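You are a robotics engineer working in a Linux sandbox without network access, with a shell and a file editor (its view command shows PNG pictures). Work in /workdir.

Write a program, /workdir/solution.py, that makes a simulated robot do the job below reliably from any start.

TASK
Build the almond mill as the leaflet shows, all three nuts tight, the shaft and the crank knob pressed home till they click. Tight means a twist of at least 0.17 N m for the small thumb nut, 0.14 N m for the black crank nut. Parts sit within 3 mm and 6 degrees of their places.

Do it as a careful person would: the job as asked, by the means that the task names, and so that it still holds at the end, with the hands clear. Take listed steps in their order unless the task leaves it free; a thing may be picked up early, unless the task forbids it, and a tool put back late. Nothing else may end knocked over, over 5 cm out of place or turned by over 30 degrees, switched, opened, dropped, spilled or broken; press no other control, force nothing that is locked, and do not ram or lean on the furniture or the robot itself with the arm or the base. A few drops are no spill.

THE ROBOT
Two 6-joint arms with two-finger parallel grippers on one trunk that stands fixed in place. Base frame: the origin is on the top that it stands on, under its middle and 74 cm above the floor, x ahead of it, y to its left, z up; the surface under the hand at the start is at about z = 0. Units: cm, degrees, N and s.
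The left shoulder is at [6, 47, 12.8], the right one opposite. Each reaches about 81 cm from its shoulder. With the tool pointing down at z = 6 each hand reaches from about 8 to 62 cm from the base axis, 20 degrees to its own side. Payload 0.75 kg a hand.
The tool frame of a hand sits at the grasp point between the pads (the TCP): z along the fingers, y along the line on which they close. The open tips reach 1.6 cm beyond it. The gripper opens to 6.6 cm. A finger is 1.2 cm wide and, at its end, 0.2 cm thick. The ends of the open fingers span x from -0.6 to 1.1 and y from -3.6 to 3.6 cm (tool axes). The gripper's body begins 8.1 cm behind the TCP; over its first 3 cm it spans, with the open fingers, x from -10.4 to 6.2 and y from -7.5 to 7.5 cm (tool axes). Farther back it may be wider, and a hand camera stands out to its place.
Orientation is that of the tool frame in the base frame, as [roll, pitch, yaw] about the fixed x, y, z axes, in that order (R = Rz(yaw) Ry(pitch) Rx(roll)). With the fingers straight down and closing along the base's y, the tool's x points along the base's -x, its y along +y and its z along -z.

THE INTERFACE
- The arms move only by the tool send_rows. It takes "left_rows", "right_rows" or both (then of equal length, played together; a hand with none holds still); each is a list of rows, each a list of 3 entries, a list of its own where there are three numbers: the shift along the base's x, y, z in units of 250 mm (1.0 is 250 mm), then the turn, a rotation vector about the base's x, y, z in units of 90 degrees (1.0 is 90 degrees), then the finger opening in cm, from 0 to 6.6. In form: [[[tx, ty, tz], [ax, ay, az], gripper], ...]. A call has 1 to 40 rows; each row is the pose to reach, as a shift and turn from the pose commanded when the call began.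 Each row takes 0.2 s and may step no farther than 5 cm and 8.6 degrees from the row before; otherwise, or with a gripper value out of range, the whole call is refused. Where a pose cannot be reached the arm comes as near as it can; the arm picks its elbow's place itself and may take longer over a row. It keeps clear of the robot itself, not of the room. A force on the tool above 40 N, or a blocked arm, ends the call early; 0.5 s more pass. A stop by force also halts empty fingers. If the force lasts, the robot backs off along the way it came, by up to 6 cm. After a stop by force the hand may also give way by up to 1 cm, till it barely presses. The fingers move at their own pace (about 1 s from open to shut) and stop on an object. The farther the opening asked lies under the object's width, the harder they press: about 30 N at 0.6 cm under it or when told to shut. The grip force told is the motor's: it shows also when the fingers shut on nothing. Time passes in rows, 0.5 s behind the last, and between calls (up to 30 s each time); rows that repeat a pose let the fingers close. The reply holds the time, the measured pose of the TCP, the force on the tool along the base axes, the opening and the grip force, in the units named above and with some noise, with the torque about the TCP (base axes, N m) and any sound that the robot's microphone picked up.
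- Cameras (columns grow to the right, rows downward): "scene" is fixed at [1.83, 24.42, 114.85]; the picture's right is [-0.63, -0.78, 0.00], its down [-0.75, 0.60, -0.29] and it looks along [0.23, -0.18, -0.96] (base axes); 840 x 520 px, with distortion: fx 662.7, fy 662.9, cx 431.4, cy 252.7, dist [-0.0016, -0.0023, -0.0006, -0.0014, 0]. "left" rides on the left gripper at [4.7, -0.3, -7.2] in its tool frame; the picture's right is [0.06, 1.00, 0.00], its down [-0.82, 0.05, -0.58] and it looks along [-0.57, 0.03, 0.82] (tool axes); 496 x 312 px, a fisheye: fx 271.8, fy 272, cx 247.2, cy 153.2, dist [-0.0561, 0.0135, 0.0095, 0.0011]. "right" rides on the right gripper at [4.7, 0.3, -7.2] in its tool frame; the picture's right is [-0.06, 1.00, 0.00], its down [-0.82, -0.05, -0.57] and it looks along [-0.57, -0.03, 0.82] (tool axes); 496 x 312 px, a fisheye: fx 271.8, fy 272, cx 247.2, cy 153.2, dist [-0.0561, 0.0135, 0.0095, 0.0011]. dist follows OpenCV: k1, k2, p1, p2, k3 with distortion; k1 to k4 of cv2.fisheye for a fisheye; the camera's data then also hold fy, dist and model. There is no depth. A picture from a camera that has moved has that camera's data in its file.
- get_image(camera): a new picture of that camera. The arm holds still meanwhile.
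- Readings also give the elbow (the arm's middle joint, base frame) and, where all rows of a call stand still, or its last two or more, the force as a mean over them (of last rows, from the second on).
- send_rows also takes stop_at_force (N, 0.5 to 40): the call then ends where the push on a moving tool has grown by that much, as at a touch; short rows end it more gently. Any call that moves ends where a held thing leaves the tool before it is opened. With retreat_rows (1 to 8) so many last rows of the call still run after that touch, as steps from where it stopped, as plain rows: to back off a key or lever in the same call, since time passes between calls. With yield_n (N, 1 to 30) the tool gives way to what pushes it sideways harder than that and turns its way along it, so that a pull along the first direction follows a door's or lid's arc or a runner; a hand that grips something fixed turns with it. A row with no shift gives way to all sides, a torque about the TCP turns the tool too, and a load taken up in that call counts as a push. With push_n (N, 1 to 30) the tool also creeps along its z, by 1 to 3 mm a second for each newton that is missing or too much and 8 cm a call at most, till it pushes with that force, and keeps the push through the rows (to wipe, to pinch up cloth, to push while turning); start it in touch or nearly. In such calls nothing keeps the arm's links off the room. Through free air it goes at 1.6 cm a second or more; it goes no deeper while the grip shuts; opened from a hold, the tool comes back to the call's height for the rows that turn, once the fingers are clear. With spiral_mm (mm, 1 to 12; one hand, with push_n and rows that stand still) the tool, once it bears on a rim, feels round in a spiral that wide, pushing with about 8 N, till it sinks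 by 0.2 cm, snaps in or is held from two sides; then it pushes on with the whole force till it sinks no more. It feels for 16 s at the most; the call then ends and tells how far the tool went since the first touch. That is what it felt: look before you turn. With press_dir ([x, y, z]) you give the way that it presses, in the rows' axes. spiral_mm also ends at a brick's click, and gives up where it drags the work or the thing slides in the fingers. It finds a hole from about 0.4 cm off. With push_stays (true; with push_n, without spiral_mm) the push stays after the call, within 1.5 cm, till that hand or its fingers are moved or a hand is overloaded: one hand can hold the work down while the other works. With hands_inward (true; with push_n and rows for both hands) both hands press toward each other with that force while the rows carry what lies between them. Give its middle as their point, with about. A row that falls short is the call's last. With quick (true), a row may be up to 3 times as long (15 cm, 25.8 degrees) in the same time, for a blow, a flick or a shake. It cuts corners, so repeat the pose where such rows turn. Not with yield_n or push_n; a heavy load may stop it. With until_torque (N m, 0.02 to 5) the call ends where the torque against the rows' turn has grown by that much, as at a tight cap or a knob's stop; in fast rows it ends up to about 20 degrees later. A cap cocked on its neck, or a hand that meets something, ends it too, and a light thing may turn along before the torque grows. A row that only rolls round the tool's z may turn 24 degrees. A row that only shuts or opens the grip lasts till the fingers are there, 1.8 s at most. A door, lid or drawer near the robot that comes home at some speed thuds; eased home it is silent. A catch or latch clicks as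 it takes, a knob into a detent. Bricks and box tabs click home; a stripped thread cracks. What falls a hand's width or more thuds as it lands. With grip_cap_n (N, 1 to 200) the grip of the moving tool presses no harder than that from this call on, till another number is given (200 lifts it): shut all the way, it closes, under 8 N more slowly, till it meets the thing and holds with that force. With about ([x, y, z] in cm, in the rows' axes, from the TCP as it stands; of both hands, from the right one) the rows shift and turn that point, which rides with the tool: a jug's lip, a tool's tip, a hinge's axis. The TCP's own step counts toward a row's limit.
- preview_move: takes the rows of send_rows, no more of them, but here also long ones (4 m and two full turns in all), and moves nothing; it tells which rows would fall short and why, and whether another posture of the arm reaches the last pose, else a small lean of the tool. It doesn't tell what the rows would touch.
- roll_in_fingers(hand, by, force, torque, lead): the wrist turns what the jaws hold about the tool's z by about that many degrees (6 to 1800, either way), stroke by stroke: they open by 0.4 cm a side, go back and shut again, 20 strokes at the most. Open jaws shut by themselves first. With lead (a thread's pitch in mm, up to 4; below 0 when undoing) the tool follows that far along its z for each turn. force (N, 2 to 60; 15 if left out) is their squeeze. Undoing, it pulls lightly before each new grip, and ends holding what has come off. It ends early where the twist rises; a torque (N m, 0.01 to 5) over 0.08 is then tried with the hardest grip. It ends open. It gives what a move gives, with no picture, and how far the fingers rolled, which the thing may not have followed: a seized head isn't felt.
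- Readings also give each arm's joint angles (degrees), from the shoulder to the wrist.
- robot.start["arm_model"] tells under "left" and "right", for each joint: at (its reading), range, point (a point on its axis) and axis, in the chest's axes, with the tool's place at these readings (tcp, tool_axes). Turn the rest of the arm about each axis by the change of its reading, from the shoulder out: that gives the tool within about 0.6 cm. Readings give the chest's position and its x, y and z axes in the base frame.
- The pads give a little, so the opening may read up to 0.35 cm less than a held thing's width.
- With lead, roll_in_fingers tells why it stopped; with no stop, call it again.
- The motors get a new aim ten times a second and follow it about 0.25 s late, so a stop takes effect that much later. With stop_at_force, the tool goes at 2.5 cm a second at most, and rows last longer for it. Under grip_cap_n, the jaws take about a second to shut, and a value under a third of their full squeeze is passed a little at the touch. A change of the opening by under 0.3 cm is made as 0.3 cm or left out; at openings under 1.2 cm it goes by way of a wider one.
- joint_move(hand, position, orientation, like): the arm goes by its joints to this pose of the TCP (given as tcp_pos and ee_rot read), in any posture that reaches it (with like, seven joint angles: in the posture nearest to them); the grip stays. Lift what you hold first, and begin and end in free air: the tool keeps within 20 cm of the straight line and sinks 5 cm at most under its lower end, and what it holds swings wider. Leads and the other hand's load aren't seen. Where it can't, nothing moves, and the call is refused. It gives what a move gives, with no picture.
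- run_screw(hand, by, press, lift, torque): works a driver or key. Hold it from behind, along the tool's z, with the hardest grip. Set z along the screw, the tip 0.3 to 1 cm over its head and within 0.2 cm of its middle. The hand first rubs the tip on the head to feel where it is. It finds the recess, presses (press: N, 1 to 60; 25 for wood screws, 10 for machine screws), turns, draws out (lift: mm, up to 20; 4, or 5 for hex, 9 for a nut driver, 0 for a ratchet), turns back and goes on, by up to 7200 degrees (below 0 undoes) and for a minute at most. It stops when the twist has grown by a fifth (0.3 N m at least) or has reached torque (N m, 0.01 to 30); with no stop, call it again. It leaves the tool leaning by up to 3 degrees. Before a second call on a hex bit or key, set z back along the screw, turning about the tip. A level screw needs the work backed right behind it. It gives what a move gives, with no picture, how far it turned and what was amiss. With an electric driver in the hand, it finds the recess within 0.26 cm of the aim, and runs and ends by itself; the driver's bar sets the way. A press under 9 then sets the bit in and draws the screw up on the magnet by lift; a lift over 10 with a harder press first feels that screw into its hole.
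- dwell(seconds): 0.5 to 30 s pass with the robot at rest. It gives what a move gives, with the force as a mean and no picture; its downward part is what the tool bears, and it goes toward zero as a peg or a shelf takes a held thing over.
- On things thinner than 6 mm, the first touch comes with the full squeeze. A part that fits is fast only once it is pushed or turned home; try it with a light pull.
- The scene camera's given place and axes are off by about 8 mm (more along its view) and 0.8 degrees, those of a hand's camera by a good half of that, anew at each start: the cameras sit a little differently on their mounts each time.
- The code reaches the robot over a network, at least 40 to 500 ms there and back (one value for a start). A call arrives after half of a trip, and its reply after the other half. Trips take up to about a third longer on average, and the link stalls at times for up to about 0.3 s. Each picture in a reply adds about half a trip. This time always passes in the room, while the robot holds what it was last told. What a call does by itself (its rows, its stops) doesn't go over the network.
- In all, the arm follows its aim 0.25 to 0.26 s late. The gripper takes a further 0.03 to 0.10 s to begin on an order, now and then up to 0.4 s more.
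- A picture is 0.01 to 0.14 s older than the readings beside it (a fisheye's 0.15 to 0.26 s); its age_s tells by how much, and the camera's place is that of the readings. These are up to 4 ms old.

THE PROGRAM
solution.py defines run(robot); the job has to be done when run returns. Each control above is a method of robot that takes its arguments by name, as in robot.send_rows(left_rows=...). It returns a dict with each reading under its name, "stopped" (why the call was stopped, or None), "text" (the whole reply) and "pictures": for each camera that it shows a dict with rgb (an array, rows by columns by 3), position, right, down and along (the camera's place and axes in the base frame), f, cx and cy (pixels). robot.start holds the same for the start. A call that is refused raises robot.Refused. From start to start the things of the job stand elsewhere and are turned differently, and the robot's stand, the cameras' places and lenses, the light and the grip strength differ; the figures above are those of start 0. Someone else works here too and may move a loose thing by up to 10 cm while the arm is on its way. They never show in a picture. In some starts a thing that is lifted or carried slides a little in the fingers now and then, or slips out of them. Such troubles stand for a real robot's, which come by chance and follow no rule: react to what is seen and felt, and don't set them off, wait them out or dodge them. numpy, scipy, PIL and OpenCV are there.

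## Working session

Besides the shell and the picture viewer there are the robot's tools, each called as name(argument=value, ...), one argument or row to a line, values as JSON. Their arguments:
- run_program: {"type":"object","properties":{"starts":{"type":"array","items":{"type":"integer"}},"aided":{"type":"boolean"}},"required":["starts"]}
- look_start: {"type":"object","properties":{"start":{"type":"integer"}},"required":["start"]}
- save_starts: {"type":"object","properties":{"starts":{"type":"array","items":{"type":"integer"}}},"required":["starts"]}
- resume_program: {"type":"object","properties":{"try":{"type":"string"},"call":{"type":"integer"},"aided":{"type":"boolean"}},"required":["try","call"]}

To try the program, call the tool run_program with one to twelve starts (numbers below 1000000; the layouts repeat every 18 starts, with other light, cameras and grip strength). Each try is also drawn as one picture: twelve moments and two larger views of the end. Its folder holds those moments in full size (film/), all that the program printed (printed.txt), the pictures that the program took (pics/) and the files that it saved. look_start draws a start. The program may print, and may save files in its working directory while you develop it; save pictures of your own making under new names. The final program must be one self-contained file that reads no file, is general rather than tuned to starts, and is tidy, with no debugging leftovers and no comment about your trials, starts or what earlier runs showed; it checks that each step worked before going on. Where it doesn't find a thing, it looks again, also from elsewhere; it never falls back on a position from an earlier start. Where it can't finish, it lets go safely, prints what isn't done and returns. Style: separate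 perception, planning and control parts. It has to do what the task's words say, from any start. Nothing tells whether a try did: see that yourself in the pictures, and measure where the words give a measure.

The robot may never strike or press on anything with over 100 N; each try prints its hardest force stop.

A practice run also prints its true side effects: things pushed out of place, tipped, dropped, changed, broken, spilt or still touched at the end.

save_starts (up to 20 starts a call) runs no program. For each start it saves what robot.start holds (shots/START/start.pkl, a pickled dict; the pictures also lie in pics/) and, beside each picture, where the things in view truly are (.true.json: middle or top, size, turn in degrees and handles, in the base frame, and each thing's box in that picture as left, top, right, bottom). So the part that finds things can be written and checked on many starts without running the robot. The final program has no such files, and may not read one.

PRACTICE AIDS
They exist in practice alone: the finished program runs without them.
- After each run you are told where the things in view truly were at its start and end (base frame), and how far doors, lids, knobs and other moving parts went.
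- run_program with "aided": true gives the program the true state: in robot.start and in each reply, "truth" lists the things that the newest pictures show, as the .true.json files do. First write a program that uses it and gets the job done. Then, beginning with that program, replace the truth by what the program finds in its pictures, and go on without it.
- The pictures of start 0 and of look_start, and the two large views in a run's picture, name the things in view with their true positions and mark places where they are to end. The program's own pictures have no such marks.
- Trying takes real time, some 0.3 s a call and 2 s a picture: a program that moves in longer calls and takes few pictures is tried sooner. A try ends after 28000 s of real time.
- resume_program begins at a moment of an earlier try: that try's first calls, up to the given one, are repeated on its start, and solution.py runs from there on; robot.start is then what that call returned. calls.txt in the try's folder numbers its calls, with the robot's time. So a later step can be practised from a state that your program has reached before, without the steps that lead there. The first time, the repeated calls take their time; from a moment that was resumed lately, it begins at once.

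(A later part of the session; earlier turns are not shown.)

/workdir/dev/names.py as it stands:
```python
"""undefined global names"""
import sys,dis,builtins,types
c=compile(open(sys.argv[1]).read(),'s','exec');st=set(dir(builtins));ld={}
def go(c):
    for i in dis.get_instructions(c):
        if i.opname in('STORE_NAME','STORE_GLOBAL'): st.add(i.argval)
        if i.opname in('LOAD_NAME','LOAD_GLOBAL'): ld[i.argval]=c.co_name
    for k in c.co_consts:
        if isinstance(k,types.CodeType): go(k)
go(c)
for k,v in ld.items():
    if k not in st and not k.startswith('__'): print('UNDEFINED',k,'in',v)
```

```bash
cd /workdir/dev; ls; wc -l src/*; cat mk.sh; cat src/00_geometry.py
```

```text
all.py
an10.py
an9.py
an9b.py
ba005.pkl
cal0.pkl
cal0.py
cal2.py
caltest.py
calx.py
cam.py
crop.py
dims.py
dims2.py
e1.py
e2.py
e3.py
e4.py
ed.py
fing.py
fing2.py
harness.py
lg.sh
lib0.py
load.py
mk.sh
mont.py
names.py
plantest.py
rec.py
s1.txt
s2.txt
servo2.py
servofit.py
sfm1.py
sfm2.py
sfm3.py
src
src_024
src_026
survey_opt.py
t.py
tracks005.pkl
vm.py
x0.py
x1.py
x2.py
x3.py
x4.py
x5.py
x6.py
x7.py
x8.py
x9.py
   123 src/00_geometry.py
   162 src/10_solids.py
    90 src/15_arm.py
   143 src/17_parts.py
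    48 src/18_leaflet.py
   298 src/20_view.py
   135 src/22_calibrate.py
   194 src/24_table.py
   222 src/30_plan.py
   215 src/40_control.py
   244 src/45_skills.py
   452 src/50_job.py
  2326 total
#!/bin/bash
cd /workdir/dev; cat src/*.py "$@" > ../solution.py; python3 names.py ../solution.py; date
"""Builds the almond mill of the leaflet with two soft arms and their hand cameras.

The file has five parts: geometry and models, perception, planning, control, and the job.
Lengths are in cm, angles in degrees, and poses are 4 x 4 matrices in the robot's base frame.
"""
import itertools
from dataclasses import dataclass, field
from functools import cached_property

import cv2
import numpy as np
from scipy.ndimage import map_coordinates
from scipy.optimize import least_squares, linear_sum_assignment
from scipy.spatial import ConvexHull
from scipy.spatial.transform import Rotation

# ======================================================================================
# GEOMETRY AND MODELS
# ======================================================================================

HANDS = ("left", "right")
UP = np.array([0.0, 0.0, 1.0])
DOWN = np.diag([-1.0, 1.0, -1.0, 1.0])


def first(option):
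    return option[0]


def shift(x=0.0, y=0.0, z=0.0):
    pose = np.eye(4)
    pose[:3, 3] = x, y, z
    return pose


def _turn(angle, i, j):
    pose = np.eye(4)
    c, s = np.cos(np.radians(angle)), np.sin(np.radians(angle))
    pose[i, i], pose[i, j], pose[j, i], pose[j, j] = c, -s, s, c
    return pose


def turn_x(angle):
    return _turn(angle, 1, 2)


def turn_y(angle):
    return _turn(angle, 2, 0)


def turn_z(angle):
    return _turn(angle, 0, 1)


def make_pose(position, rotation):
    pose = np.eye(4)
    pose[:3, :3], pose[:3, 3] = rotation, position
    return pose


def inverse(pose):
    return make_pose(-pose[:3, :3].T @ pose[:3, 3], pose[:3, :3].T)


def apply(pose, points):
    return np.asarray(points, float) @ pose[:3, :3].T + pose[:3, 3]


def twist(six):
    """The pose made of a shift and a rotation vector."""
    return make_pose(six[:3], cv2.Rodrigues(np.radians(np.asarray(six[3:], float)))[0])


def rotation_between(start, end):
    return Rotation.from_matrix(end[:3, :3] @ start[:3, :3].T).as_rotvec(degrees=True)


def blend(start, end, share):
    turned = twist([0, 0, 0, *(rotation_between(start, end) * share)]) @ start
    return make_pose(start[:3, 3] + share * (end[:3, 3] - start[:3, 3]), turned[:3, :3])


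def raised(pose, height):
    return shift(z=height) @ pose


def heading(vector):
    return float(np.degrees(np.arctan2(vector[1], vector[0])))


def yaw_of(pose):
    return heading(pose[:3, 0])


def tilt_of(pose):
    return float(np.degrees(np.arccos(np.clip(pose[2, 2], -1, 1))))


def upright(position, yaw=0.0):
    return shift(*position) @ turn_z(yaw)


def wrap(angle, period=360.0):
    return (angle + period / 2) % period - period / 2


def norm(vectors):
    return np.linalg.norm(vectors, axis=-1)


def unit(vectors):
    return vectors / np.maximum(norm(vectors), 1e-9)[..., None]


def flat_distance(a, b):
    return float(norm(a[:2, 3] - b[:2, 3]))


def circle(radius, count, z=0.0):
    angles = np.arange(count) * 2 * np.pi / count
    return np.c_[radius * np.cos(angles), radius * np.sin(angles), np.full(count, z)]
```

```bash
cd /workdir/dev; cat src/50_job.py
```

```text
# ======================================================================================
# THE JOB
# ======================================================================================

# Tool poses whose pictures cover the table and, between them, turn every joint.
SURVEY = {
    "left": [(33, 20, 30, 70, 20, 0), (16, 23, 29, 50, 40, 20), (16, 14, 21, 10, 10, -10),
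             (23, 7, 26, 0, 40, -10), (38, 4, 23, -50, -10, 10), (42, 37, 25, 30, 20, -20),
             (26, 40, 28, 10, 20, -20), (32, 41, 26, -110, 30, -10), (39, 36, 29, -180, 40, -30),
             (34, 11, 30, 170, 30, 0)],
    "right": [(37, -11, 30, 170, 20, -10), (38, -22, 25, -180, 40, 20), (22, -23, 25, 90, 30, -10),
              (23, 3, 20, 40, -20, 0), (19, -26, 22, 0, 40, 10), (36, -23, 29, -30, 20, 20),
              (44, -19, 27, -50, 10, 20), (19, -12, 22, -90, 20, -30)]}
LARGE = [BASE, DECK, DRAWER, FULL_RACK, HOPPER]
SMALL = [FULL_HOLDER, PEG, THUMB_NUT, THUMB_NUT, CONE, RING, WORM, BRIDGE, BUSH, CRANK, SPACER,
         CRANK_NUT, KNOB]
LOOKALIKES = [{THUMB_NUT, BUSH}, {CONE, CRANK_NUT}]
SURE = 0.5
# Where to try a part that does not go in at once, in cm: a spiral like a sunflower's.
SPOTS = [np.sqrt(count) * turn_z(137.5 * count)[:3, 0] for count in range(1, 9)]


class Scout:
    """Finds the things on the table, and finds them again when they are not where they were."""

    def __init__(self, hands, things):
        self.hands, self.things = hands, things
        self.screens = []

    def survey(self):
        arms = self.hands.arms
        self.things[:] = [Thing(MAST, shift())]
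        self.things += [Thing(STAND, shift(*arm.kinematics.shoulder[:2])) for arm in arms.values()]
        views = {hand: [self.hands.travel(hand, station(*pose)).look() for pose in SURVEY[hand]]
                 for hand in HANDS}
        calibrator = Calibrator({hand: arm.calibration for hand, arm in arms.items()}, views)
        self.screens = find_leaflet(calibrator.feature_points())
        self.things += self.screens
        table = TableMap(calibrator.views, self.screens)
        found = recognise(table, LARGE, self.things)
        found += recognise(table, SMALL, self.things + found)
        calibrator.level(found)
        self.things += [Thing(kind, thing.pose @ place) for thing in found
                        for kind, place in CONTENTS.get(thing.kind, [(thing.kind, shift())])]
        self.hands.planner.clutter = Clutter(calibrator.views, self.things)
        for hand, arm in arms.items(): log('cal', hand, arm.calibration.joints, arm.calibration.mount)  #D
        for thing in self.things: log('thing', thing.kind.name, show(thing.kind, thing.pose))  #D
        log('MISSING', [k.name for k in LARGE + SMALL if not any(t.kind is k for t in found)], len(found))  #D

    def look_at(self, point, distance, count):
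        """Views of a point from different sides."""
        views = []
        for _ in range(count):
            hand, tool = self.hands.planner.vantage(
                HANDS, point, distance,
                lambda tool: sum(max(0, tool[:3, 0] @ view.tool[:3, 0] + 0.3) for view in views))
            if hand is not None:
                views.append(self.hands.travel(hand, tool).look())
        return views

    def seek(self, kind, places):
        """Looks for a thing round some places, and then over the whole table."""
        sweep = [(x, y) for y in (42, 22, 0, -22) for x in (12, 32, 52)]
        for x, y in [*places, *sweep]:
            views = self.look_at((x, y, 0), 22, 2)
            if views:
                table = TableMap(views, self.screens, ((x - 20, x + 20), (y - 20, y + 20)))
                for thing in recognise(table, [kind], self.things, least=0.68):
                    self.things.append(thing)
                    log('FOUND', kind.name, show(kind, thing.pose), truth(kind, thing.pose))  #D
                    return thing
        raise GiveUp(f"the {kind.name} cannot be found")


class Handler:
    """Picks things up, watches them in the fingers, and puts them down."""

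    def __init__(self, hands, things):
        self.hands, self.planner, self.things = hands, hands.planner, things
        self.hold, self.origin, self.lost_at = None, None, []

    def others(self, thing):
        return bodies_near(self.things, thing.pose, thing)

    def lose(self, thing, *places):
        self.things.remove(thing)
        self.hold, self.lost_at = None, [place[:2, 3] for place in (*places, thing.pose)]
        raise Setback(f"the {thing.kind.name} is not where it should be")

    def measure(self, views, thing, within, lift):
        """Finds a thing near its last place; the shaft is told best by the holder it stands in."""
        shape, inside = thing.kind.shape, np.eye(4)
        others = self.others(thing)
        if thing.kind is SHAFT and thing.pose[2, 3] < 1:
            shape, inside = FULL_HOLDER.shape, dict(CONTENTS[FULL_HOLDER])[SHAFT]
            others = [body for body in others if body[0] is not HOLDER.shape]
        fit = locate(views, shape, thing.pose @ inverse(inside), within,
                     5 * within * bool(thing.kind.period), others, lift=lift)
        log('SEEN', thing.kind.name, len(views), 'sup %.2f' % fit.support, fit.count, (fit.pose @ inside - thing.pose)[:3, 3], show(thing.kind, fit.pose @ inside), truth(thing.kind, fit.pose)); mark(views[-1], thing.kind, fit.pose @ inside)  #D
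        if fit.support < SURE - 0.1:
            self.lose(thing)
        thing.pose = fit.pose @ inside
        return fit

    def check_kind(self, views, thing, support):
        """Puts right two parts that were taken for each other from afar."""
        for rival in [other for other in self.things if not other.fitted
                      and {other.kind, thing.kind} in LOOKALIKES][:1]:
            fit = locate(views, rival.kind.shape, thing.pose, 0.3, 0, self.others(thing), lift=0.005)
            log('RIVAL', rival.kind.name, '%.2f' % fit.support)  #D
            if fit.support > support + 0.08:
                thing.kind, rival.kind = rival.kind, thing.kind
                raise Setback(f"the {thing.kind.name} was taken for the {rival.kind.name}")

    def reach(self, choice, pose, height=0.0):
        """Brings the open fingers round a thing, as the choice says."""
        tool = pose @ choice.stance
        arm = self.hands.travel(choice.hand, self.planner.overview(choice.hand, tool, [0]))
        arm.ordered_opening = choice.grip.opening
        rises = [rise for rise in (arm.tool[2, 3] - tool[2, 3] - 1, height + 2) if rise >= height + 2]
        arm.follow([self.planner.within_reach(arm.hand, raised(tool, rise)) for rise in rises], pace=2)
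        plunge = Plunge(arm, inverse(choice.stance), pose)
        plunge.approach(height)
        return plunge

    def pick(self, thing, choice, rise=3.5):
        thing.pose = choice.tool @ inverse(choice.stance)
        arm = self.hands.travel(choice.hand, self.planner.overview(choice.hand, choice.tool))
        views = [arm.look()]
        self.measure(views, thing, 1.2, lift=0.003)
        self.reach(choice, thing.pose)
        views.append(arm.look())
        self.check_kind(views, thing, self.measure(views, thing, 0.3, lift=0.3).support)
        arm.set_opening(0, grip_cap_n=200)
        arm.stay(1, touching=True)
        view = arm.look()
        fit = refine([view], *thing.body, (0.004, 1, 0.001, 0.05, 0.05, 3), self.others(thing),
                     shift(*choice.grip.point) @ turn_z(choice.grip.yaw), reach=6)
        log('GRIPPED', thing.kind.name, 'w', arm.opening, 'sup %.2f' % fit.support, fit.count, 'moved', view.tool[:3, :3].T @ (fit.pose - thing.pose)[:3, 3], 'd', (inverse(view.tool) @ fit.pose - inverse(choice.stance))[:3, 3]); mark(view, thing.kind, fit.pose)  #D
        if fit.support < SURE - 0.2 or not -0.45 < arm.opening - choice.grip.width < 0.3:
            self.lose(thing)
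        thing.pose = fit.pose
        if not thing.fitted:
            self.origin = thing.pose
        self.hold = Hold(arm, thing, choice.grip, inverse(view.tool) @ fit.pose)
        Plunge(arm, self.hold.pose, thing.pose).go(rise)

    def check_hold(self):
        """Looks at what the fingers hold, allows for its having slid or swung; tells if it has."""
        hold = self.hold
        view, shape = hold.arm.look(), hold.thing.kind.shape
        others = bodies_near(self.things, view.tool, hold.thing)
        down = -view.tool[2, :3]
        pads = shift(*PAD) @ turn_y(heading((down[2], down[0])))
        slides = np.outer(np.arange(-0.4, min(shape.height, 2.5), 0.04), down)
        swings = [pads @ turn_y(angle) @ inverse(pads) @ hold.pose for angle in range(-20, 21)]
        guesses = [hold.pose] + [search([view], shape, poses, offsets, others, carried=True)[0][1]
                                 for poses, offsets in (([hold.pose], slides), (swings, np.zeros((1, 3))))]
        fits = [refine([view], shape, guess, (0.002, 0.01, slide, 0.05, swing, 0.1), others,
                       inverse(guess) @ pads, carried=True)
                for guess, slide, swing in zip(guesses, (0.005, 0.1, 0.002), (0.03, 0.03, 2))]
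        doubts = (0, 0.06, 0.07 if shape.radius > 3 else 0.15)
        fit = fits[np.argmax([fit.support - doubt for fit, doubt in zip(fits, doubts)])]
        log('HELD', hold.thing.kind.name, 'w', hold.arm.opening, 'sup', np.array([f.support for f in fits]), 'took', [f is fit for f in fits].index(True), 'same', (fits[0].pose - hold.pose)[:3, 3], 'slid %.2f' % (fits[1].pose - hold.pose)[2, 3], 'swung %.1f' % rotation_between(hold.pose, fits[2].pose)[1], show(hold.thing.kind, view.tool @ fit.pose), truth(hold.thing.kind, view.tool @ fit.pose)); mark(view, hold.thing.kind, view.tool @ fit.pose)  #D
        if fit.support > SURE - 0.2:
            hold.pose = fit.pose
        return fit is not fits[0]

    def release(self, pose, rise=2.5):
        hold, self.hold = self.hold, None
        hold.thing.pose = pose
        hold.arm.play([hold.arm.angles], touching=True)
        hold.arm.set_opening(hold.grip.width + 0.9)
        if rise:
            Plunge(hold.arm, inverse(hold.arm.tool) @ pose, pose).go(rise)

    def set_down(self, spot):
        """Stands the held thing on the table, or in the rest that it was taken from."""
        hold = self.hold
        arm, thing = hold.arm, hold.thing
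        _, tool = self.planner.best_turn(arm.hand, thing.kind, spot, inverse(hold.pose),
                                         hold.grip.width + 0.8, 2, [thing])
        spot, entry = tool @ hold.pose, 2.2 * (spot[2, 3] > 0.25)
        self.hands.travel(arm.hand, raised(tool, entry + 2.5), hold)
        self.check_hold()
        plunge = Plunge(arm, hold.pose, spot, entry)
        plunge.approach(entry + 0.4)
        for aside in SPOTS:
            plunge.sink(-1, 1.5, 0.4)
            if plunge.height < 0.4 or not entry:
                break
            plunge.back_off(0.07 * aside)
        thing.fitted = False
        self.release(spot)

    def let_go(self):
        """Puts back what is held, and takes the hands clear."""
        if self.hold and not self.hold.gone:
            with suppress(Setback):
                self.set_down(self.origin)
        with suppress(Setback):
            if self.hold:
                self.lose(self.hold.thing, self.hold.arm.tool)
        for arm in [self.hands.arms[hand] for hand in self.hands.away]:
            with suppress(Setback):
                arm.set_opening(arm.opening + 1.2)
            with suppress(Setback):
                arm.move(self.planner.within_reach(arm.hand, raised(arm.tool, 4)))
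                arm.anchor()


class Mill:
    """The parts that are put together, and where they stand."""

    def __init__(self, hands, things):
        self.hands, self.planner, self.things = hands, hands.planner, things
        self.parts = {}

    def seat(self, step):
        return self.parts[step.guide].pose @ step.seat

    def inspect(self, tool, hold=None):
        """Looks at the mill from above a tool pose, from two sides, and measures it anew."""
        poses = [self.planner.overview(FITTER, tool, [0]), self.planner.overview(FITTER, tool)]
        views = [self.hands.travel(FITTER, pose, hold).look() for pose in poses]
        frame = self.parts.get(DECK, self.parts[BASE])
        others = bodies_near(self.things, frame.pose, frame)
        for within, turn in ((0.5, 2), (2, 10)):
            fit = locate(views, *frame.body, within, turn, others, lift=0.3, lean=0.1)
            log('TRACK', frame.kind.name, 'sup %.2f' % fit.support, fit.count, (fit.pose - frame.pose)[:3, 3], rotation_between(frame.pose, fit.pose), show(frame.kind, fit.pose), truth(frame.kind)); [mark(view, frame.kind, fit.pose) for view in views]  #D
            if fit.support > SURE:
                self.shift_by(fit.pose @ inverse(frame.pose))
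                break
        return views

    def shift_by(self, motion):
        for thing in self.things:
            if thing.fitted:
                thing.pose = motion @ thing.pose

    def sight(self, step, views):
        """A step's seat, measured on its guide where that stands out from the frame."""
        guide = self.parts[step.guide]
        others = bodies_near(self.things, guide.pose, guide)
        if step.guide is CRANK:
            fit = locate(views, *guide.body, 0.1, 25, others, lift=0.05, lean=1)
        elif step.guide is SHAFT:
            fit = refine(views, *guide.body, (0.01, 0.01, 0.01, 0, 0, 0), others, reach=3)
        else:
            return self.seat(step)
        log('MOUTH', 'sup %.2f' % fit.support, fit.count, (fit.pose - guide.pose)[:3, 3], rotation_between(guide.pose, fit.pose)); [mark(view, guide.kind, fit.pose) for view in views]  #D
        return (fit.pose if fit.support > SURE - 0.1 else guide.pose) @ step.seat


class Builder:
    """Takes the steps of the leaflet one by one, and checks each."""

    def __init__(self, robot):
        self.link, self.things, self.done = Link(robot), [], []
        self.hands = Hands(self.link, self.things)
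        self.planner = self.hands.planner
        self.scout = Scout(self.hands, self.things)
        self.handler = Handler(self.hands, self.things)
        self.mill = Mill(self.hands, self.things)

    def build(self):
        self.persist(self.scout.survey)
        self.persist(self.study_base)
        self.persist(self.draw_near)
        self.go_on()

    def go_on(self):
        for step in LEAFLET[len(self.done):]:
            checkpoint(self)  #D
            self.take(step)
            self.done.append(step)

    def persist(self, action, *arguments):
        """Tries an action anew after each setback, a few times."""
        for _ in range(5):
            try:
                return action(*arguments)
            except Setback as setback:
                log('SETBACK', setback)  #D
                reason = str(setback)
                self.handler.let_go()
        raise GiveUp(reason)

    def take(self, step):
        heard = len(self.link.replies)
        thing = self.mill.parts[step.kind] = self.persist(self.place, step)
        if step.thrust and not self.link.clicked_since(heard):
            self.persist(self.press_home, thing, step)
        if step.torque:
            self.persist(self.tighten, thing, step)

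    def loose(self, kind):
        things = [thing for thing in self.things if thing.kind is kind and not thing.fitted]
        return things or [self.scout.seek(kind, self.handler.lost_at)]

    def study_base(self):
        """Measures the base from near, where its grooves tell its back from its front."""
        base = self.mill.parts.get(BASE) or self.loose(BASE)[0]
        views = self.scout.look_at(apply(base.pose, (0, 0, 5)), 13, 2)
        fits = [locate(views, BASE.shape, base.pose @ turn_z(yaw), 1.5, 12, self.handler.others(base), 0.1)
                for yaw in (0, 180)]
        fit = max(fits, key=lambda fit: fit.support)
        log('BASE', [round(f.support, 3) for f in fits], show(BASE, fit.pose), truth(BASE)); [mark(view, BASE, fit.pose) for view in views]  #D
        self.mill.parts.clear()
        if fit.support < SURE:
            self.handler.lose(base)
        base.pose, base.fitted, self.mill.parts[BASE] = fit.pose, True, base

    def draw_near(self):
        """Slides the base a little toward the fitting arm, if a stud is at the end of its reach."""
        base = self.mill.parts[BASE]
        post, slide = self.planner.slide(base)
        if post is not None:
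            choice = self.planner.transfer(FITTER, post, slide @ post.pose, 5)
            log('===== DRAW', slide[:3, 3], choice.cost)  #D
            arm = self.handler.reach(choice, choice.tool @ inverse(choice.stance)).arm
            arm.set_opening(0, grip_cap_n=200)
            arm.move(slide @ choice.tool, pace=0.4, rest=4, touching=True)
            arm.play([arm.angles] * 2, touching=True)
            base.pose = shift(*(arm.tool - choice.tool)[:2, 3]) @ base.pose
            self.handler.let_go()
            self.study_base()

    def place(self, step):
        """Brings a part to its seat, by way of a place between if the fitting hand needs that."""
        for _ in range(3):
            (choice, spot), thing = min(
                ((self.planner.delivery(thing, self.mill.seat(step), step.rise + 2.5), thing)
                 for thing in self.loose(step.kind)), key=lambda plan: plan[0][0].cost)
            log('=====', step.kind.name, choice.hand, 'cost %.1f' % choice.cost, 'tilt', choice.tilt, 'spot', spot is not None and spot[:2, 3])  #D
            if not np.isfinite(choice.cost):
                raise GiveUp(f"the {step.kind.name} or its place is out of reach")
            if spot is None:
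                return self.mount(thing, choice, step)
            self.handler.pick(thing, choice)
            self.handler.set_down(spot)
        raise Setback(f"the {step.kind.name} could not be brought within reach")

    def mount(self, thing, choice, step):
        _, tool = self.planner.best_turn(FITTER, step.kind, self.mill.seat(step), choice.stance,
                                         choice.grip.width + 0.8, step.rise + 2.5, [thing])
        turn = inverse(self.mill.seat(step)) @ tool @ inverse(choice.stance)
        lookout = raised(tool, max(0, step.rise - 1.5))
        goal = self.mill.sight(step, self.mill.inspect(lookout)) @ turn
        self.handler.pick(thing, choice)
        for spread in (0.06, 0.08, 0.12):
            if self.insert(step, goal, spread):
                break
            goal = self.mill.sight(step, self.mill.inspect(lookout, self.handler.hold)) @ turn
        else:
            raise Setback(f"the {step.kind.name} does not go in")
        if step.thrust:
            press(self.handler.hold.arm)
        thing.fitted = True
        self.handler.release(self.mill.seat(step), 0 if step.torque else 2.5)
        if not step.torque:
            self.confirm(thing, step, choice, turn)
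        return thing

    def insert(self, step, goal, spread):
        """Feels the held part into its place; tells whether it got there."""
        hold, large = self.handler.hold, step.kind.shape.radius > 3
        self.hands.travel(FITTER, raised(goal @ inverse(hold.pose), step.rise + 2.5), hold)
        self.handler.check_hold()
        plunge = Plunge(hold.arm, hold.pose, goal, step.entry)
        plunge.approach(step.entry + 0.35)
        seated = step.entry - 0.4 if step.torque else 0.4
        for spot in SPOTS:
            plunge.go(step.entry - (0.3 if large else 0.45))
            entered = plunge.sink(step.entry - 0.45, 1.5, 0.3) or plunge.height < seated
            log('TAP', entered, 'h %.2f' % (plunge.height - step.entry), plunge.offset[:3], 'bear %.1f' % plunge.bearing)  #D
            if not entered:
                plunge.back_off(spread * spot)
            elif large and self.handler.check_hold() or not plunge.settle(seated, step.leeway):
                mark(hold.arm.look(), step.kind, hold.arm.tool @ hold.pose); log('STUCK', plunge.offset, truth(step.kind, goal))  #D
                break
            else:
                log('BOTTOM', plunge.offset)  #D
                return True
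        plunge.go(step.rise + 1.5)
        return False

    def confirm(self, thing, step, choice, turn):
        """Looks whether a part sits as it should, and if not sets it right."""
        for tries_left in (2, 1, 0):
            views = self.mill.inspect(self.mill.seat(step) @ turn @ choice.stance)
            goal = self.mill.seat(step) @ turn
            fit = locate(views, thing.kind.shape, goal, 0.5, 4 * bool(thing.kind.period),
                         self.handler.others(thing), lift=0.3, lean=1)
            miss = inverse(goal) @ fit.pose
            log('PLACED', thing.kind.name, 'sup %.2f' % fit.support, fit.count, miss[:3, 3], rotation_between(goal, fit.pose), show(thing.kind, goal), truth(thing.kind, fit.pose)); [mark(view, thing.kind, fit.pose) for view in views]  #D
            astray = norm(miss[:2, 3]) > step.leeway or miss[2, 3] > 0.4 or abs(yaw_of(miss)) > 3
            if fit.support < SURE or not astray or step.thrust or not tries_left:
                break
            self.handler.pick(thing, replace(choice, tool=fit.pose @ choice.stance), rise=0.8)
            hold = self.handler.hold
            Plunge(hold.arm, hold.pose, goal).settle(0.4, step.leeway)
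            self.handler.release(self.mill.seat(step))

    def press_home(self, thing, step):
        """Bears on the top of a part that has not clicked, with the fingers holding it upright."""
        kind = replace(thing.kind, grips=(step.thrust,))
        choice = self.planner.transfer(FITTER, Thing(kind, thing.pose), thing.pose, 3)
        views = self.mill.inspect(choice.tool)
        goal = self.mill.sight(step, views)
        if thing.kind is SHAFT:
            leans = [goal @ turn_z(way) @ turn_x(lean) for way in range(0, 360, 10) for lean in (0, 3, 6)]
            _, pose = search(views, kind.shape, leans, np.zeros((1, 3)), self.handler.others(thing))[0]
            log('LEAN', _, rotation_between(goal, pose), truth(SHAFT)); [mark(view, SHAFT, pose) for view in views]  #D
            goal, kind = goal @ turn_z(yaw_of(inverse(goal) @ pose)), replace(kind, period=180)
            choice = replace(choice, tilt=0)
        _, tool = self.planner.best_turn(FITTER, kind, goal, choice.stance, choice.grip.opening, 3)
        plunge = self.handler.reach(choice, tool @ inverse(choice.stance), 0.8)
        plunge.arm.set_opening(0, grip_cap_n=10)
        plunge.sink(-0.3, 6)
        clicked = press(plunge.arm, 34)
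        log('PRESS', clicked, plunge.offset)  #D
        self.handler.let_go()
        if not clicked:
            raise Setback(f"the {thing.kind.name} does not click home")

    def tighten(self, thing, step):
        grip, arm = thing.kind.grips[0], self.hands.arms[FITTER]
        if norm(apply(arm.tool, PAD) - apply(thing.pose, grip.point)) > 1.5:
            self.mill.inspect(thing.pose @ turn_z(yaw_of(inverse(thing.pose) @ arm.tool @ DOWN)) @ grip.tool(0))
            _, tool = self.planner.best_turn(FITTER, thing.kind, thing.pose, grip.tool(0), grip.opening, 1)
            self.handler.reach(Choice(0, FITTER, grip, 0, tool), tool @ inverse(grip.tool(0)), 0.3)
        tool = raised(thing.pose @ grip.tool(0), 0.2)
        twists = self.planner.twist_range(FITTER, tool, grip.opening)
        tight = Spanner(arm, tool, grip.width, twists).screw(step.torque)
        log('SCREW', tight, twists)  #D
        if not tight:
            raise Setback(f"the {thing.kind.name} does not get tight")
        Plunge(arm, inverse(arm.tool) @ thing.pose, thing.pose).go(2.5)


def run(robot):
    builder = Builder(robot)
    try:
        resume(builder) or builder.build()
    except GiveUp as reason:
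        log('GIVEUP', reason)  #D
        left = ", ".join(step.kind.name for step in LEAFLET[len(builder.done):])
        print(f"Stopped: {reason}. Not done: {left}.")
    for hand in HANDS:
        with suppress(Setback):
            builder.hands.rest(hand)
```

```bash
cd /workdir/dev; cat src/40_control.py src/45_skills.py
```

```text
# ======================================================================================
# CONTROL
# ======================================================================================

# Half the angle through which each joint's aim moves before its friction gives way.
JOINT_PLAY = np.array([0.28, 0.58, 0.36, 0.1, 0.03, 0.2])
# Degrees by which shoulder and elbow give way for each cm that the wrist lies out from them.
JOINT_SAG = 0.0215
# The share of a joint's shortfall that is made up for in its next move.
JOINT_LEARNING = np.array([0, 0.2, 0.2, 0.15, 0.15, 0.15])
# N m for each radian that a joint is kept from its aim.
JOINT_STIFFNESS = np.array([43, 265, 227, 78, 37, 10.4])
# N cm of the shoulder's friction that show in the force read while the arm sinks.
SHOULDER_FRICTION = 115


class Setback(Exception):
    """A step that did not work out."""


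class GiveUp(Exception):
    """A reason why the job cannot be finished."""


class Link:
    """The robot, with its newest readings."""

    def __init__(self, robot):
        self.robot, self.readings = robot, dict(robot.start)
        self.replies = []

    def call(self, control, **arguments):
        try:
            reply = getattr(self.robot, control)(**arguments)
        except self.robot.Refused as refusal:
            raise Setback(f"the robot refused {control}: {refusal}") from refusal
        self.readings.update(reply)
        self.replies.append(reply["text"])
        return reply

    def clicked_since(self, count):
        return any(line.startswith("heard") and ("snap" in line or "click" in line)
                   for text in self.replies[count:] for line in text.splitlines())


def lead_after(lead, step):
    """By how much the joints' aims have to lead them for a step."""
    return lead + np.clip(np.abs(step) / 0.12, 0, 1) * (np.sign(step) * JOINT_PLAY - lead)


class Arm:
    """Moves one hand to true poses, allowing for its calibration, its sag and its friction."""

    def __init__(self, link, hand):
        self.link, self.hand = link, hand
        start = link.readings
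        self.kinematics = Kinematics(start["arm_model"][hand], np.array(start["chest position"]))
        self.calibration = Calibration(self.kinematics)
        self.ordered_opening = WIDEST
        self.lead, self.bias = np.zeros(6), np.zeros(6)
        self.order, self.anchored = self._order_for(self.angles), False

    def _reading(self, name):
        return np.array(self.link.readings[f"{self.hand}_{name}"], float)

    @property
    def opening(self):
        return float(self._reading("gripper_width"))

    @property
    def force(self):
        return self._reading("wrist_force")

    @property
    def bearing(self):
        """N with which the sinking tool bears on something, as told by the shoulder's load."""
        lever, force = self.read_tool[:3, 3] - self.kinematics.shoulder, self.force
        reach = norm(lever[:2])
        return force[2] - (force[:2] @ lever[:2] / reach * lever[2] + SHOULDER_FRICTION) / reach

    @property
    def torque(self):
        return float(self._reading("ft_torque")[2])

    @property
    def read_angles(self):
        return self.kinematics.angles(self._reading("joint angles"))

    @property
    def read_tool(self):
        return make_pose(self._reading("tcp_pos"),
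                         self.kinematics.forward(self.read_angles)[:3, :3])

    @property
    def tool(self):
        return self.calibration.correction(self.read_angles) @ self.read_tool

    @property
    def angles(self):
        return self.angles_for(self.tool)

    def angles_for(self, pose):
        angles = self.kinematics.solve(pose)
        if angles is None:
            raise Setback(f"a pose lies beyond the {self.hand} arm's reach")
        return angles

    def look(self):
        picture = self.link.call("get_image", camera=self.hand)["pictures"][self.hand]
        return View(picture, self.calibration, self.read_angles, self.read_tool, self.opening)

    def _order_for(self, aim):
        """The angles to command so that joints without friction would rest at the aim."""
        arm = self.kinematics
        fore = arm.fore * np.sin(np.radians(aim[1] + aim[2]))
        upper = arm.upper * np.sin(np.radians(aim[1] + arm.crook))
        sag = JOINT_SAG * np.array([0, upper + fore, fore, 0, 0, 0])
        return aim + self.bias - sag - self.calibration.joints

    @property
    def aim(self):
        angles = self.angles
        return angles + self.order - self._order_for(angles)

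    def anchor(self):
        """Commands the present pose outright, so that rows start from a known one."""
        pose = self.kinematics.forward(self.order)
        self.link.call("joint_move", hand=self.hand, position=pose[:3, 3].tolist(),
                       orientation=Rotation.from_matrix(pose[:3, :3]).as_euler("xyz", True).tolist(),
                       like=self._reading("joint angles").tolist())
        self.anchored = True

    def _send(self, orders, **options):
        """Sends a row for each set of joint orders."""
        forward = self.kinematics.forward
        for start in range(0, len(orders), 40):
            origin, batch = forward(self.order), orders[start:start + 40]
            rows = [[((pose[:3, 3] - origin[:3, 3]) / 25).tolist(),
                     (rotation_between(origin, pose) / 90).tolist(), self.ordered_opening]
                    for pose in map(forward, batch)]
            reply = self.link.call("send_rows", **{f"{self.hand}_rows": rows}, **options)
            self.order = batch[-1]
            if reply["stopped"]:
                self.lead = np.zeros(6)
                self.order, self.anchored = self._order_for(self.angles), False
                raise Setback(f"the {self.hand} arm was stopped: {reply['stopped']}")

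    def play(self, aims, touching=False, **options):
        """Moves the joints' aims. In free air, what they fall short by is made up for next time."""
        before, steps = self.angles, np.diff([self.aim, *aims], axis=0)
        self._send([self._order_for(aim) for aim in aims], **options)
        for step in steps:
            self.lead = np.clip(self.lead + step, -JOINT_PLAY, JOINT_PLAY)
        lag = aims[-1] - self.angles
        stuck = np.abs(self.angles - before) < 0.25
        self.lead[stuck] = np.clip(lag, -JOINT_PLAY, JOINT_PLAY)[stuck]
        if not touching:
            self.learn(lag - self.lead)

    def learn(self, shortfall):
        self.bias = self.bias + JOINT_LEARNING * np.clip(shortfall, -0.5, 0.5)

    def stay(self, rows=1, **options):
        self.play([self.aim] * rows, **options)

    def past_friction(self, path):
        """Aims with which the joints follow a path of angles even where they turn back."""
        aims, lead = [], self.lead
        for angles, step in zip(path, np.diff([self.angles, *path], axis=0)):
            lead = lead_after(lead, step)
            aims.append(angles + lead)
        return aims

    def follow(self, way, pace=3.8, swing=7.5, rest=0, **options):
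        """Moves along poses by at most pace cm and swing degrees a row, easing in and out."""
        way = [self.tool, *way]
        rows = [max(norm(b[:3, 3] - a[:3, 3]) / pace, norm(rotation_between(a, b)) / swing, 1e-6)
                for a, b in zip(way, way[1:])]
        marks = np.r_[0, np.cumsum(rows)]
        steps = np.ones(int(np.ceil(marks[-1])))
        if marks[-1] * pace > 3:
            steps = np.r_[0.4, steps, 0.5, 0.2]
        spots = np.interp(np.cumsum(steps) / steps.sum() * marks[-1], marks, np.arange(len(way)))
        legs = np.minimum(spots.astype(int), len(way) - 2)
        path = [self.angles_for(blend(way[leg], way[leg + 1], spot - leg))
                for leg, spot in zip(legs, spots)]
        aims = self.past_friction(path)
        self.play(aims + aims[-1:] * rest, **options)

    def move(self, target, pace=1.5, rest=1, **options):
        self.follow([target], pace, 5, rest, **options)

    def give(self, angles):
        """Degrees by which the joints' aims lead them for each N that the pads push down."""
        forward = self.kinematics.forward
        sinking = [apply(forward(angles), PAD)[2] - apply(forward(angles + nudge), PAD)[2]
                   for nudge in 0.01 * np.eye(6)]
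        return np.degrees(np.array(sinking) / 100 / np.radians(0.01) / JOINT_STIFFNESS)

    def strain(self, angles, force):
        """Aims for the joints with which the pads push down by a force at these angles."""
        lead = force * self.give(angles)
        return angles + lead + np.clip(lead / 0.1, -1, 1) * JOINT_PLAY

    def roll(self, twist_angle, pace=22.0, **options):
        """Turns the last joint alone to an angle."""
        aim = self.aim
        count = int(np.ceil(abs(twist_angle - aim[5]) / pace + 1e-6))
        self.play([np.r_[aim[:5], angle] for angle in
                          np.linspace(aim[5], twist_angle, count + 1)[1:]], touching=True, **options)

    def set_opening(self, opening, **options):
        self.ordered_opening = float(np.clip(opening, 0, WIDEST))
        self.stay(2, touching=True, **options)



def station(x, y, z, yaw=0, tilt=0, lean=0):
    return shift(x, y, z) @ turn_z(yaw) @ turn_y(tilt) @ turn_x(lean) @ DOWN


REST = {"left": station(34, 42, 26), "right": station(30, -36, 26, 20)}


@dataclass
class Hold:
    """A thing in an arm's fingers, with its pose in the tool's axes."""

    arm: Arm
    thing: Thing
    grip: Grip
    pose: np.ndarray

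    @property
    def gone(self):
        return self.arm.opening < 0.4 * self.grip.width


class Hands:
    """Both arms, of which only one at a time is away from its rest."""

    def __init__(self, link, things):
        self.arms = {hand: Arm(link, hand) for hand in HANDS}
        self.planner = Planner({hand: arm.kinematics for hand, arm in self.arms.items()}, things)
        self.away = set(HANDS)

    def rest(self, hand):
        if hand in self.away:
            arm = self.arms[hand]
            arm.follow(self.planner.route(hand, arm.tool, REST[hand], arm.opening))
            self.away.remove(hand)

    def travel(self, hand, end, hold=None):
        """Takes a hand to a pose through free air: empty and open, or with what it holds."""
        for other in set(HANDS) - {hand}:
            self.rest(other)
        self.away.add(hand)
        arm, end = self.arms[hand], self.planner.within_reach(hand, end)
        if hold is None:
            arm.ordered_opening = WIDEST
            arm.follow(self.planner.route(hand, arm.tool, end, WIDEST), rest=2)
            if not arm.anchored:
                arm.anchor()
        else:
            load = apply(hold.pose, hold.thing.kind.shape.hull)
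            arm.follow(self.planner.route(hand, arm.tool, end, arm.opening, load, [hold.thing]),
                       pace=3.0, rest=2)
        return arm


class Plunge:
    """Takes a held thing up and down a goal's axis in fine steps, and feels what stops it.

    Only the wrist steers sideways, as the other joints have too much friction for that. Round
    the gate, the height at which a touch is expected, the arm sinks in its softest way.
    """

    def __init__(self, arm, held, goal, gate=0.0):
        self.arm, self.held, self.goal, self.gate = arm, held, goal, gate
        self.aside, self.wanted, self.posture = np.zeros(3), self.height, arm.angles
        self.error, self.free_bearing, self.glides = np.zeros(4), 0.0, 0.7
        at_gate = self._straight(gate)
        give = arm.give(at_gate) * (0, 1, 1, 0, 0, 0)
        wrists = [arm.kinematics.wrist(arm.kinematics.forward(at_gate + lead)) for lead in (0, give)]
        self.bend = give / (wrists[0] - wrists[1])[2] + at_gate - self._straight(gate - 1)

    def _offset(self, tool):
        local = inverse(self.goal) @ tool @ self.held
        return np.array([local[0, 3], local[1, 3], yaw_of(local), local[2, 3]])

    @property
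    def offset(self):
        """Where the thing is in the goal's axes: x, y, turn and height."""
        return self._offset(self.arm.tool)

    @property
    def height(self):
        return self.offset[3]

    @property
    def bearing(self):
        return self.arm.bearing - self.free_bearing

    def _straight(self, height):
        return self.arm.angles_for(self.goal @ shift(z=height) @ inverse(self.held))

    def _posture(self, height):
        forward, angles = self.arm.kinematics.forward, self._straight(height - self.error[3])
        angles[1:3] += self.bend[1:3] * np.clip(self.gate - height, -1, 0.6)
        angles[0] = self.arm.angles[0]
        miss, *nudged = (self._offset(forward(angles + nudge))[:3]
                         for nudge in np.vstack([np.zeros(6), 0.01 * np.eye(6)[3:]]))
        angles[3:] -= np.linalg.solve((np.array(nudged) - miss).T / 0.01,
                                      miss + self.error[:3] - self.aside)
        return angles

    def go(self, height, wobble=()):
        """Moves to a height; the wrist then goes through the wobble's angles."""
        arm, aims = self.arm, []
        lead, count = arm.lead, 1 + int(np.ceil(abs(height - self.wanted) / 1.2))
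        for level in np.linspace(self.wanted, height, count + 1)[1:]:
            posture = self._posture(level)
            lead = lead_after(lead, posture - self.posture) * (0, 1, 1, 0, 0, 0)
            self.wanted, self.posture = level, posture
            aims.append(posture + lead)
        aims += [aims[-1] + (0, 0, 0, *angles) for angles in wobble]
        # The robot leaves out very small steps; a swing of the waist's aim within its play
        # makes it take them.
        swing = np.eye(6)[0] * min(0.22, 8 / norm(arm.kinematics.wrist(arm.tool)[:2]))
        arm.play([*(aims + swing), aims[-1] - swing], touching=True)
        arm.lead = lead
        log('  go %.2f' % height, 'lag %.2f' % (self.height - height), 'bear %.1f' % self.bearing, 'miss', self.offset[:3] - self.aside, 'err', self.error)  #D

    def glide(self, height):
        """Sinks to a height through free air, and learns how the arm strays in that."""
        before = self.height
        self.go(height)
        if self.height < before - 0.15 and self.bearing < 2:
            self.glides += 1
            self.error += (self.offset - (*self.aside, height)) / self.glides
            self.free_bearing += np.clip(self.bearing, -1.5, 1) / (self.glides + 1)

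    def approach(self, height):
        if norm(self.offset[:2]) > 0.3 or abs(self.offset[2]) > 3:
            start = np.clip(self.height - 0.5, height + 1.5, height + 2)
            self.arm.move(self.goal @ shift(z=start) @ inverse(self.held))
            self.wanted, self.posture = self.height, self.arm.angles
        for above in (0.9, 0.45, 0):
            self.glide(height + above)

    def sink(self, floor, firmness, stride=0.9):
        """Sinks till the thing bears with firmness N; tells whether it got to the floor instead."""
        for _ in range(40):
            if self.height <= floor:
                return True
            if self.bearing > firmness or self.height - self.wanted > 1.2:
                return False
            strained = self.height - self.wanted > 0.2 and self.bearing > 0.5
            step = 0.2 if strained else np.clip(self.wanted - max(floor, 0), 0.3, stride)
            self.go(self.wanted - step)
        return False

    def back_off(self, aside):
        """Lifts the thing off what it bears on, and holds it over another spot."""
        level = self.height
        self.go(level + 0.8)
        self.aside = np.array(aside)
        self.glide(level + 0.35)

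    def settle(self, seated, leeway):
        """Takes a part that has entered down to its seat; tells whether it got that low."""
        self.aside = np.clip(self.offset[:3] / 2, -leeway / 3, leeway / 3)
        self.sink(-0.7, 2.5)
        for size in (1, 1, 1.5, 2):
            if self.height > seated:
                self.jiggle(size)
                self.sink(-0.7, 2 + size)
                log('JIG', self.offset)  #D
        for _ in range(4):
            if self.height > seated or norm(self.offset[:2]) < 0.6 * leeway or leeway > 0.3:
                break
            self.back_off(self.aside - self.offset[:3] / 2)
            self.sink(-0.7, 1.5)
        return self.height < seated

    def jiggle(self, size):
        """Lets the wrist wobble while the arm bears down, to free a part that binds."""
        rows = np.arange(1, 25)[:, None]
        wobble = size * np.array([0.8, 0.5, 1.5]) * np.sin(2 * np.pi * rows / (12, 4.8, 8))
        self.go(self.height - 0.35, wobble)


def press(arm, most=28):
    """Pushes down ever harder, up to most N; tells whether something was heard to click."""
    angles, height, heard = arm.angles, arm.tool[2, 3], len(arm.link.replies)
    for force in np.arange(7, most + 1, 3):
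        arm.play([arm.strain(angles, force)] * 3, touching=True)
        log('  press', force, arm.tool[:3, 3], 'bear %.1f' % arm.bearing)  #D
        if arm.link.clicked_since(heard) or arm.tool[2, 3] < height - 0.7:
            break
    arm.play([arm.angles] * 2, touching=True)
    return arm.link.clicked_since(heard)


class Spanner:
    """Runs a nut down its thread with the fingers, stroke by stroke, and tightens it."""

    LIGHT_GRIP = 18
    FRICTION = 0.1

    def __init__(self, arm, tool, width, twists):
        self.arm, self.width, (self.low, self.high) = arm, width, twists
        self.posture = arm.angles_for(tool)

    def _at(self, twist_angle):
        return np.r_[self.posture[:5], twist_angle]

    def _let_go(self):
        self.arm.play([self._at(self.arm.angles[5])], touching=True)
        self.arm.set_opening(self.width + 1.1)

    def _stroke(self, step, push):
        """One turn of the wrist with a light grip; tells whether it met resistance."""
        arm = self.arm
        arm.roll(self.low)
        arm.set_opening(0, grip_cap_n=self.LIGHT_GRIP)
        if push:
            arm.play([arm.strain(self._at(self.low), 3)], touching=True)
        while arm.aim[5] < self.high - 25:
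            arm.roll(min(arm.aim[5] + step, self.high - 20))
            log('  screw aim %.0f Tz %.2f' % (arm.aim[5], arm.torque), (arm.tool - arm.kinematics.forward(self.posture))[:3, 3], arm.opening)  #D
            if arm.torque > self.FRICTION + 0.065 and self._steady_torque() > 0.05:
                return True
        return False

    def _steady_torque(self):
        self.arm.stay(4, touching=True)
        return self.arm.torque - self.FRICTION

    def _tighten(self, torque):
        arm = self.arm
        self._let_go()
        arm.set_opening(0, grip_cap_n=200)
        for _ in range(8):
            arm.roll(arm.aim[5] + 3)
            log('  tighten aim %.1f lag %.2f Tz %.2f' % (arm.aim[5], arm.aim[5] - arm.angles[5], arm.torque), (arm.tool - arm.kinematics.forward(self.posture))[:3, 3], arm.opening)  #D
            if arm.torque - self.FRICTION > torque + 0.09:
                return True
        return False

    def screw(self, torque):
        """Tells whether the nut became tight."""
        for stroke in range(16):
            self._let_go()
            if self._stroke(55 if stroke < 3 else 18, stroke % 8 < 2) and self._tighten(torque):
                self._let_go()
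                return True
        return False
```

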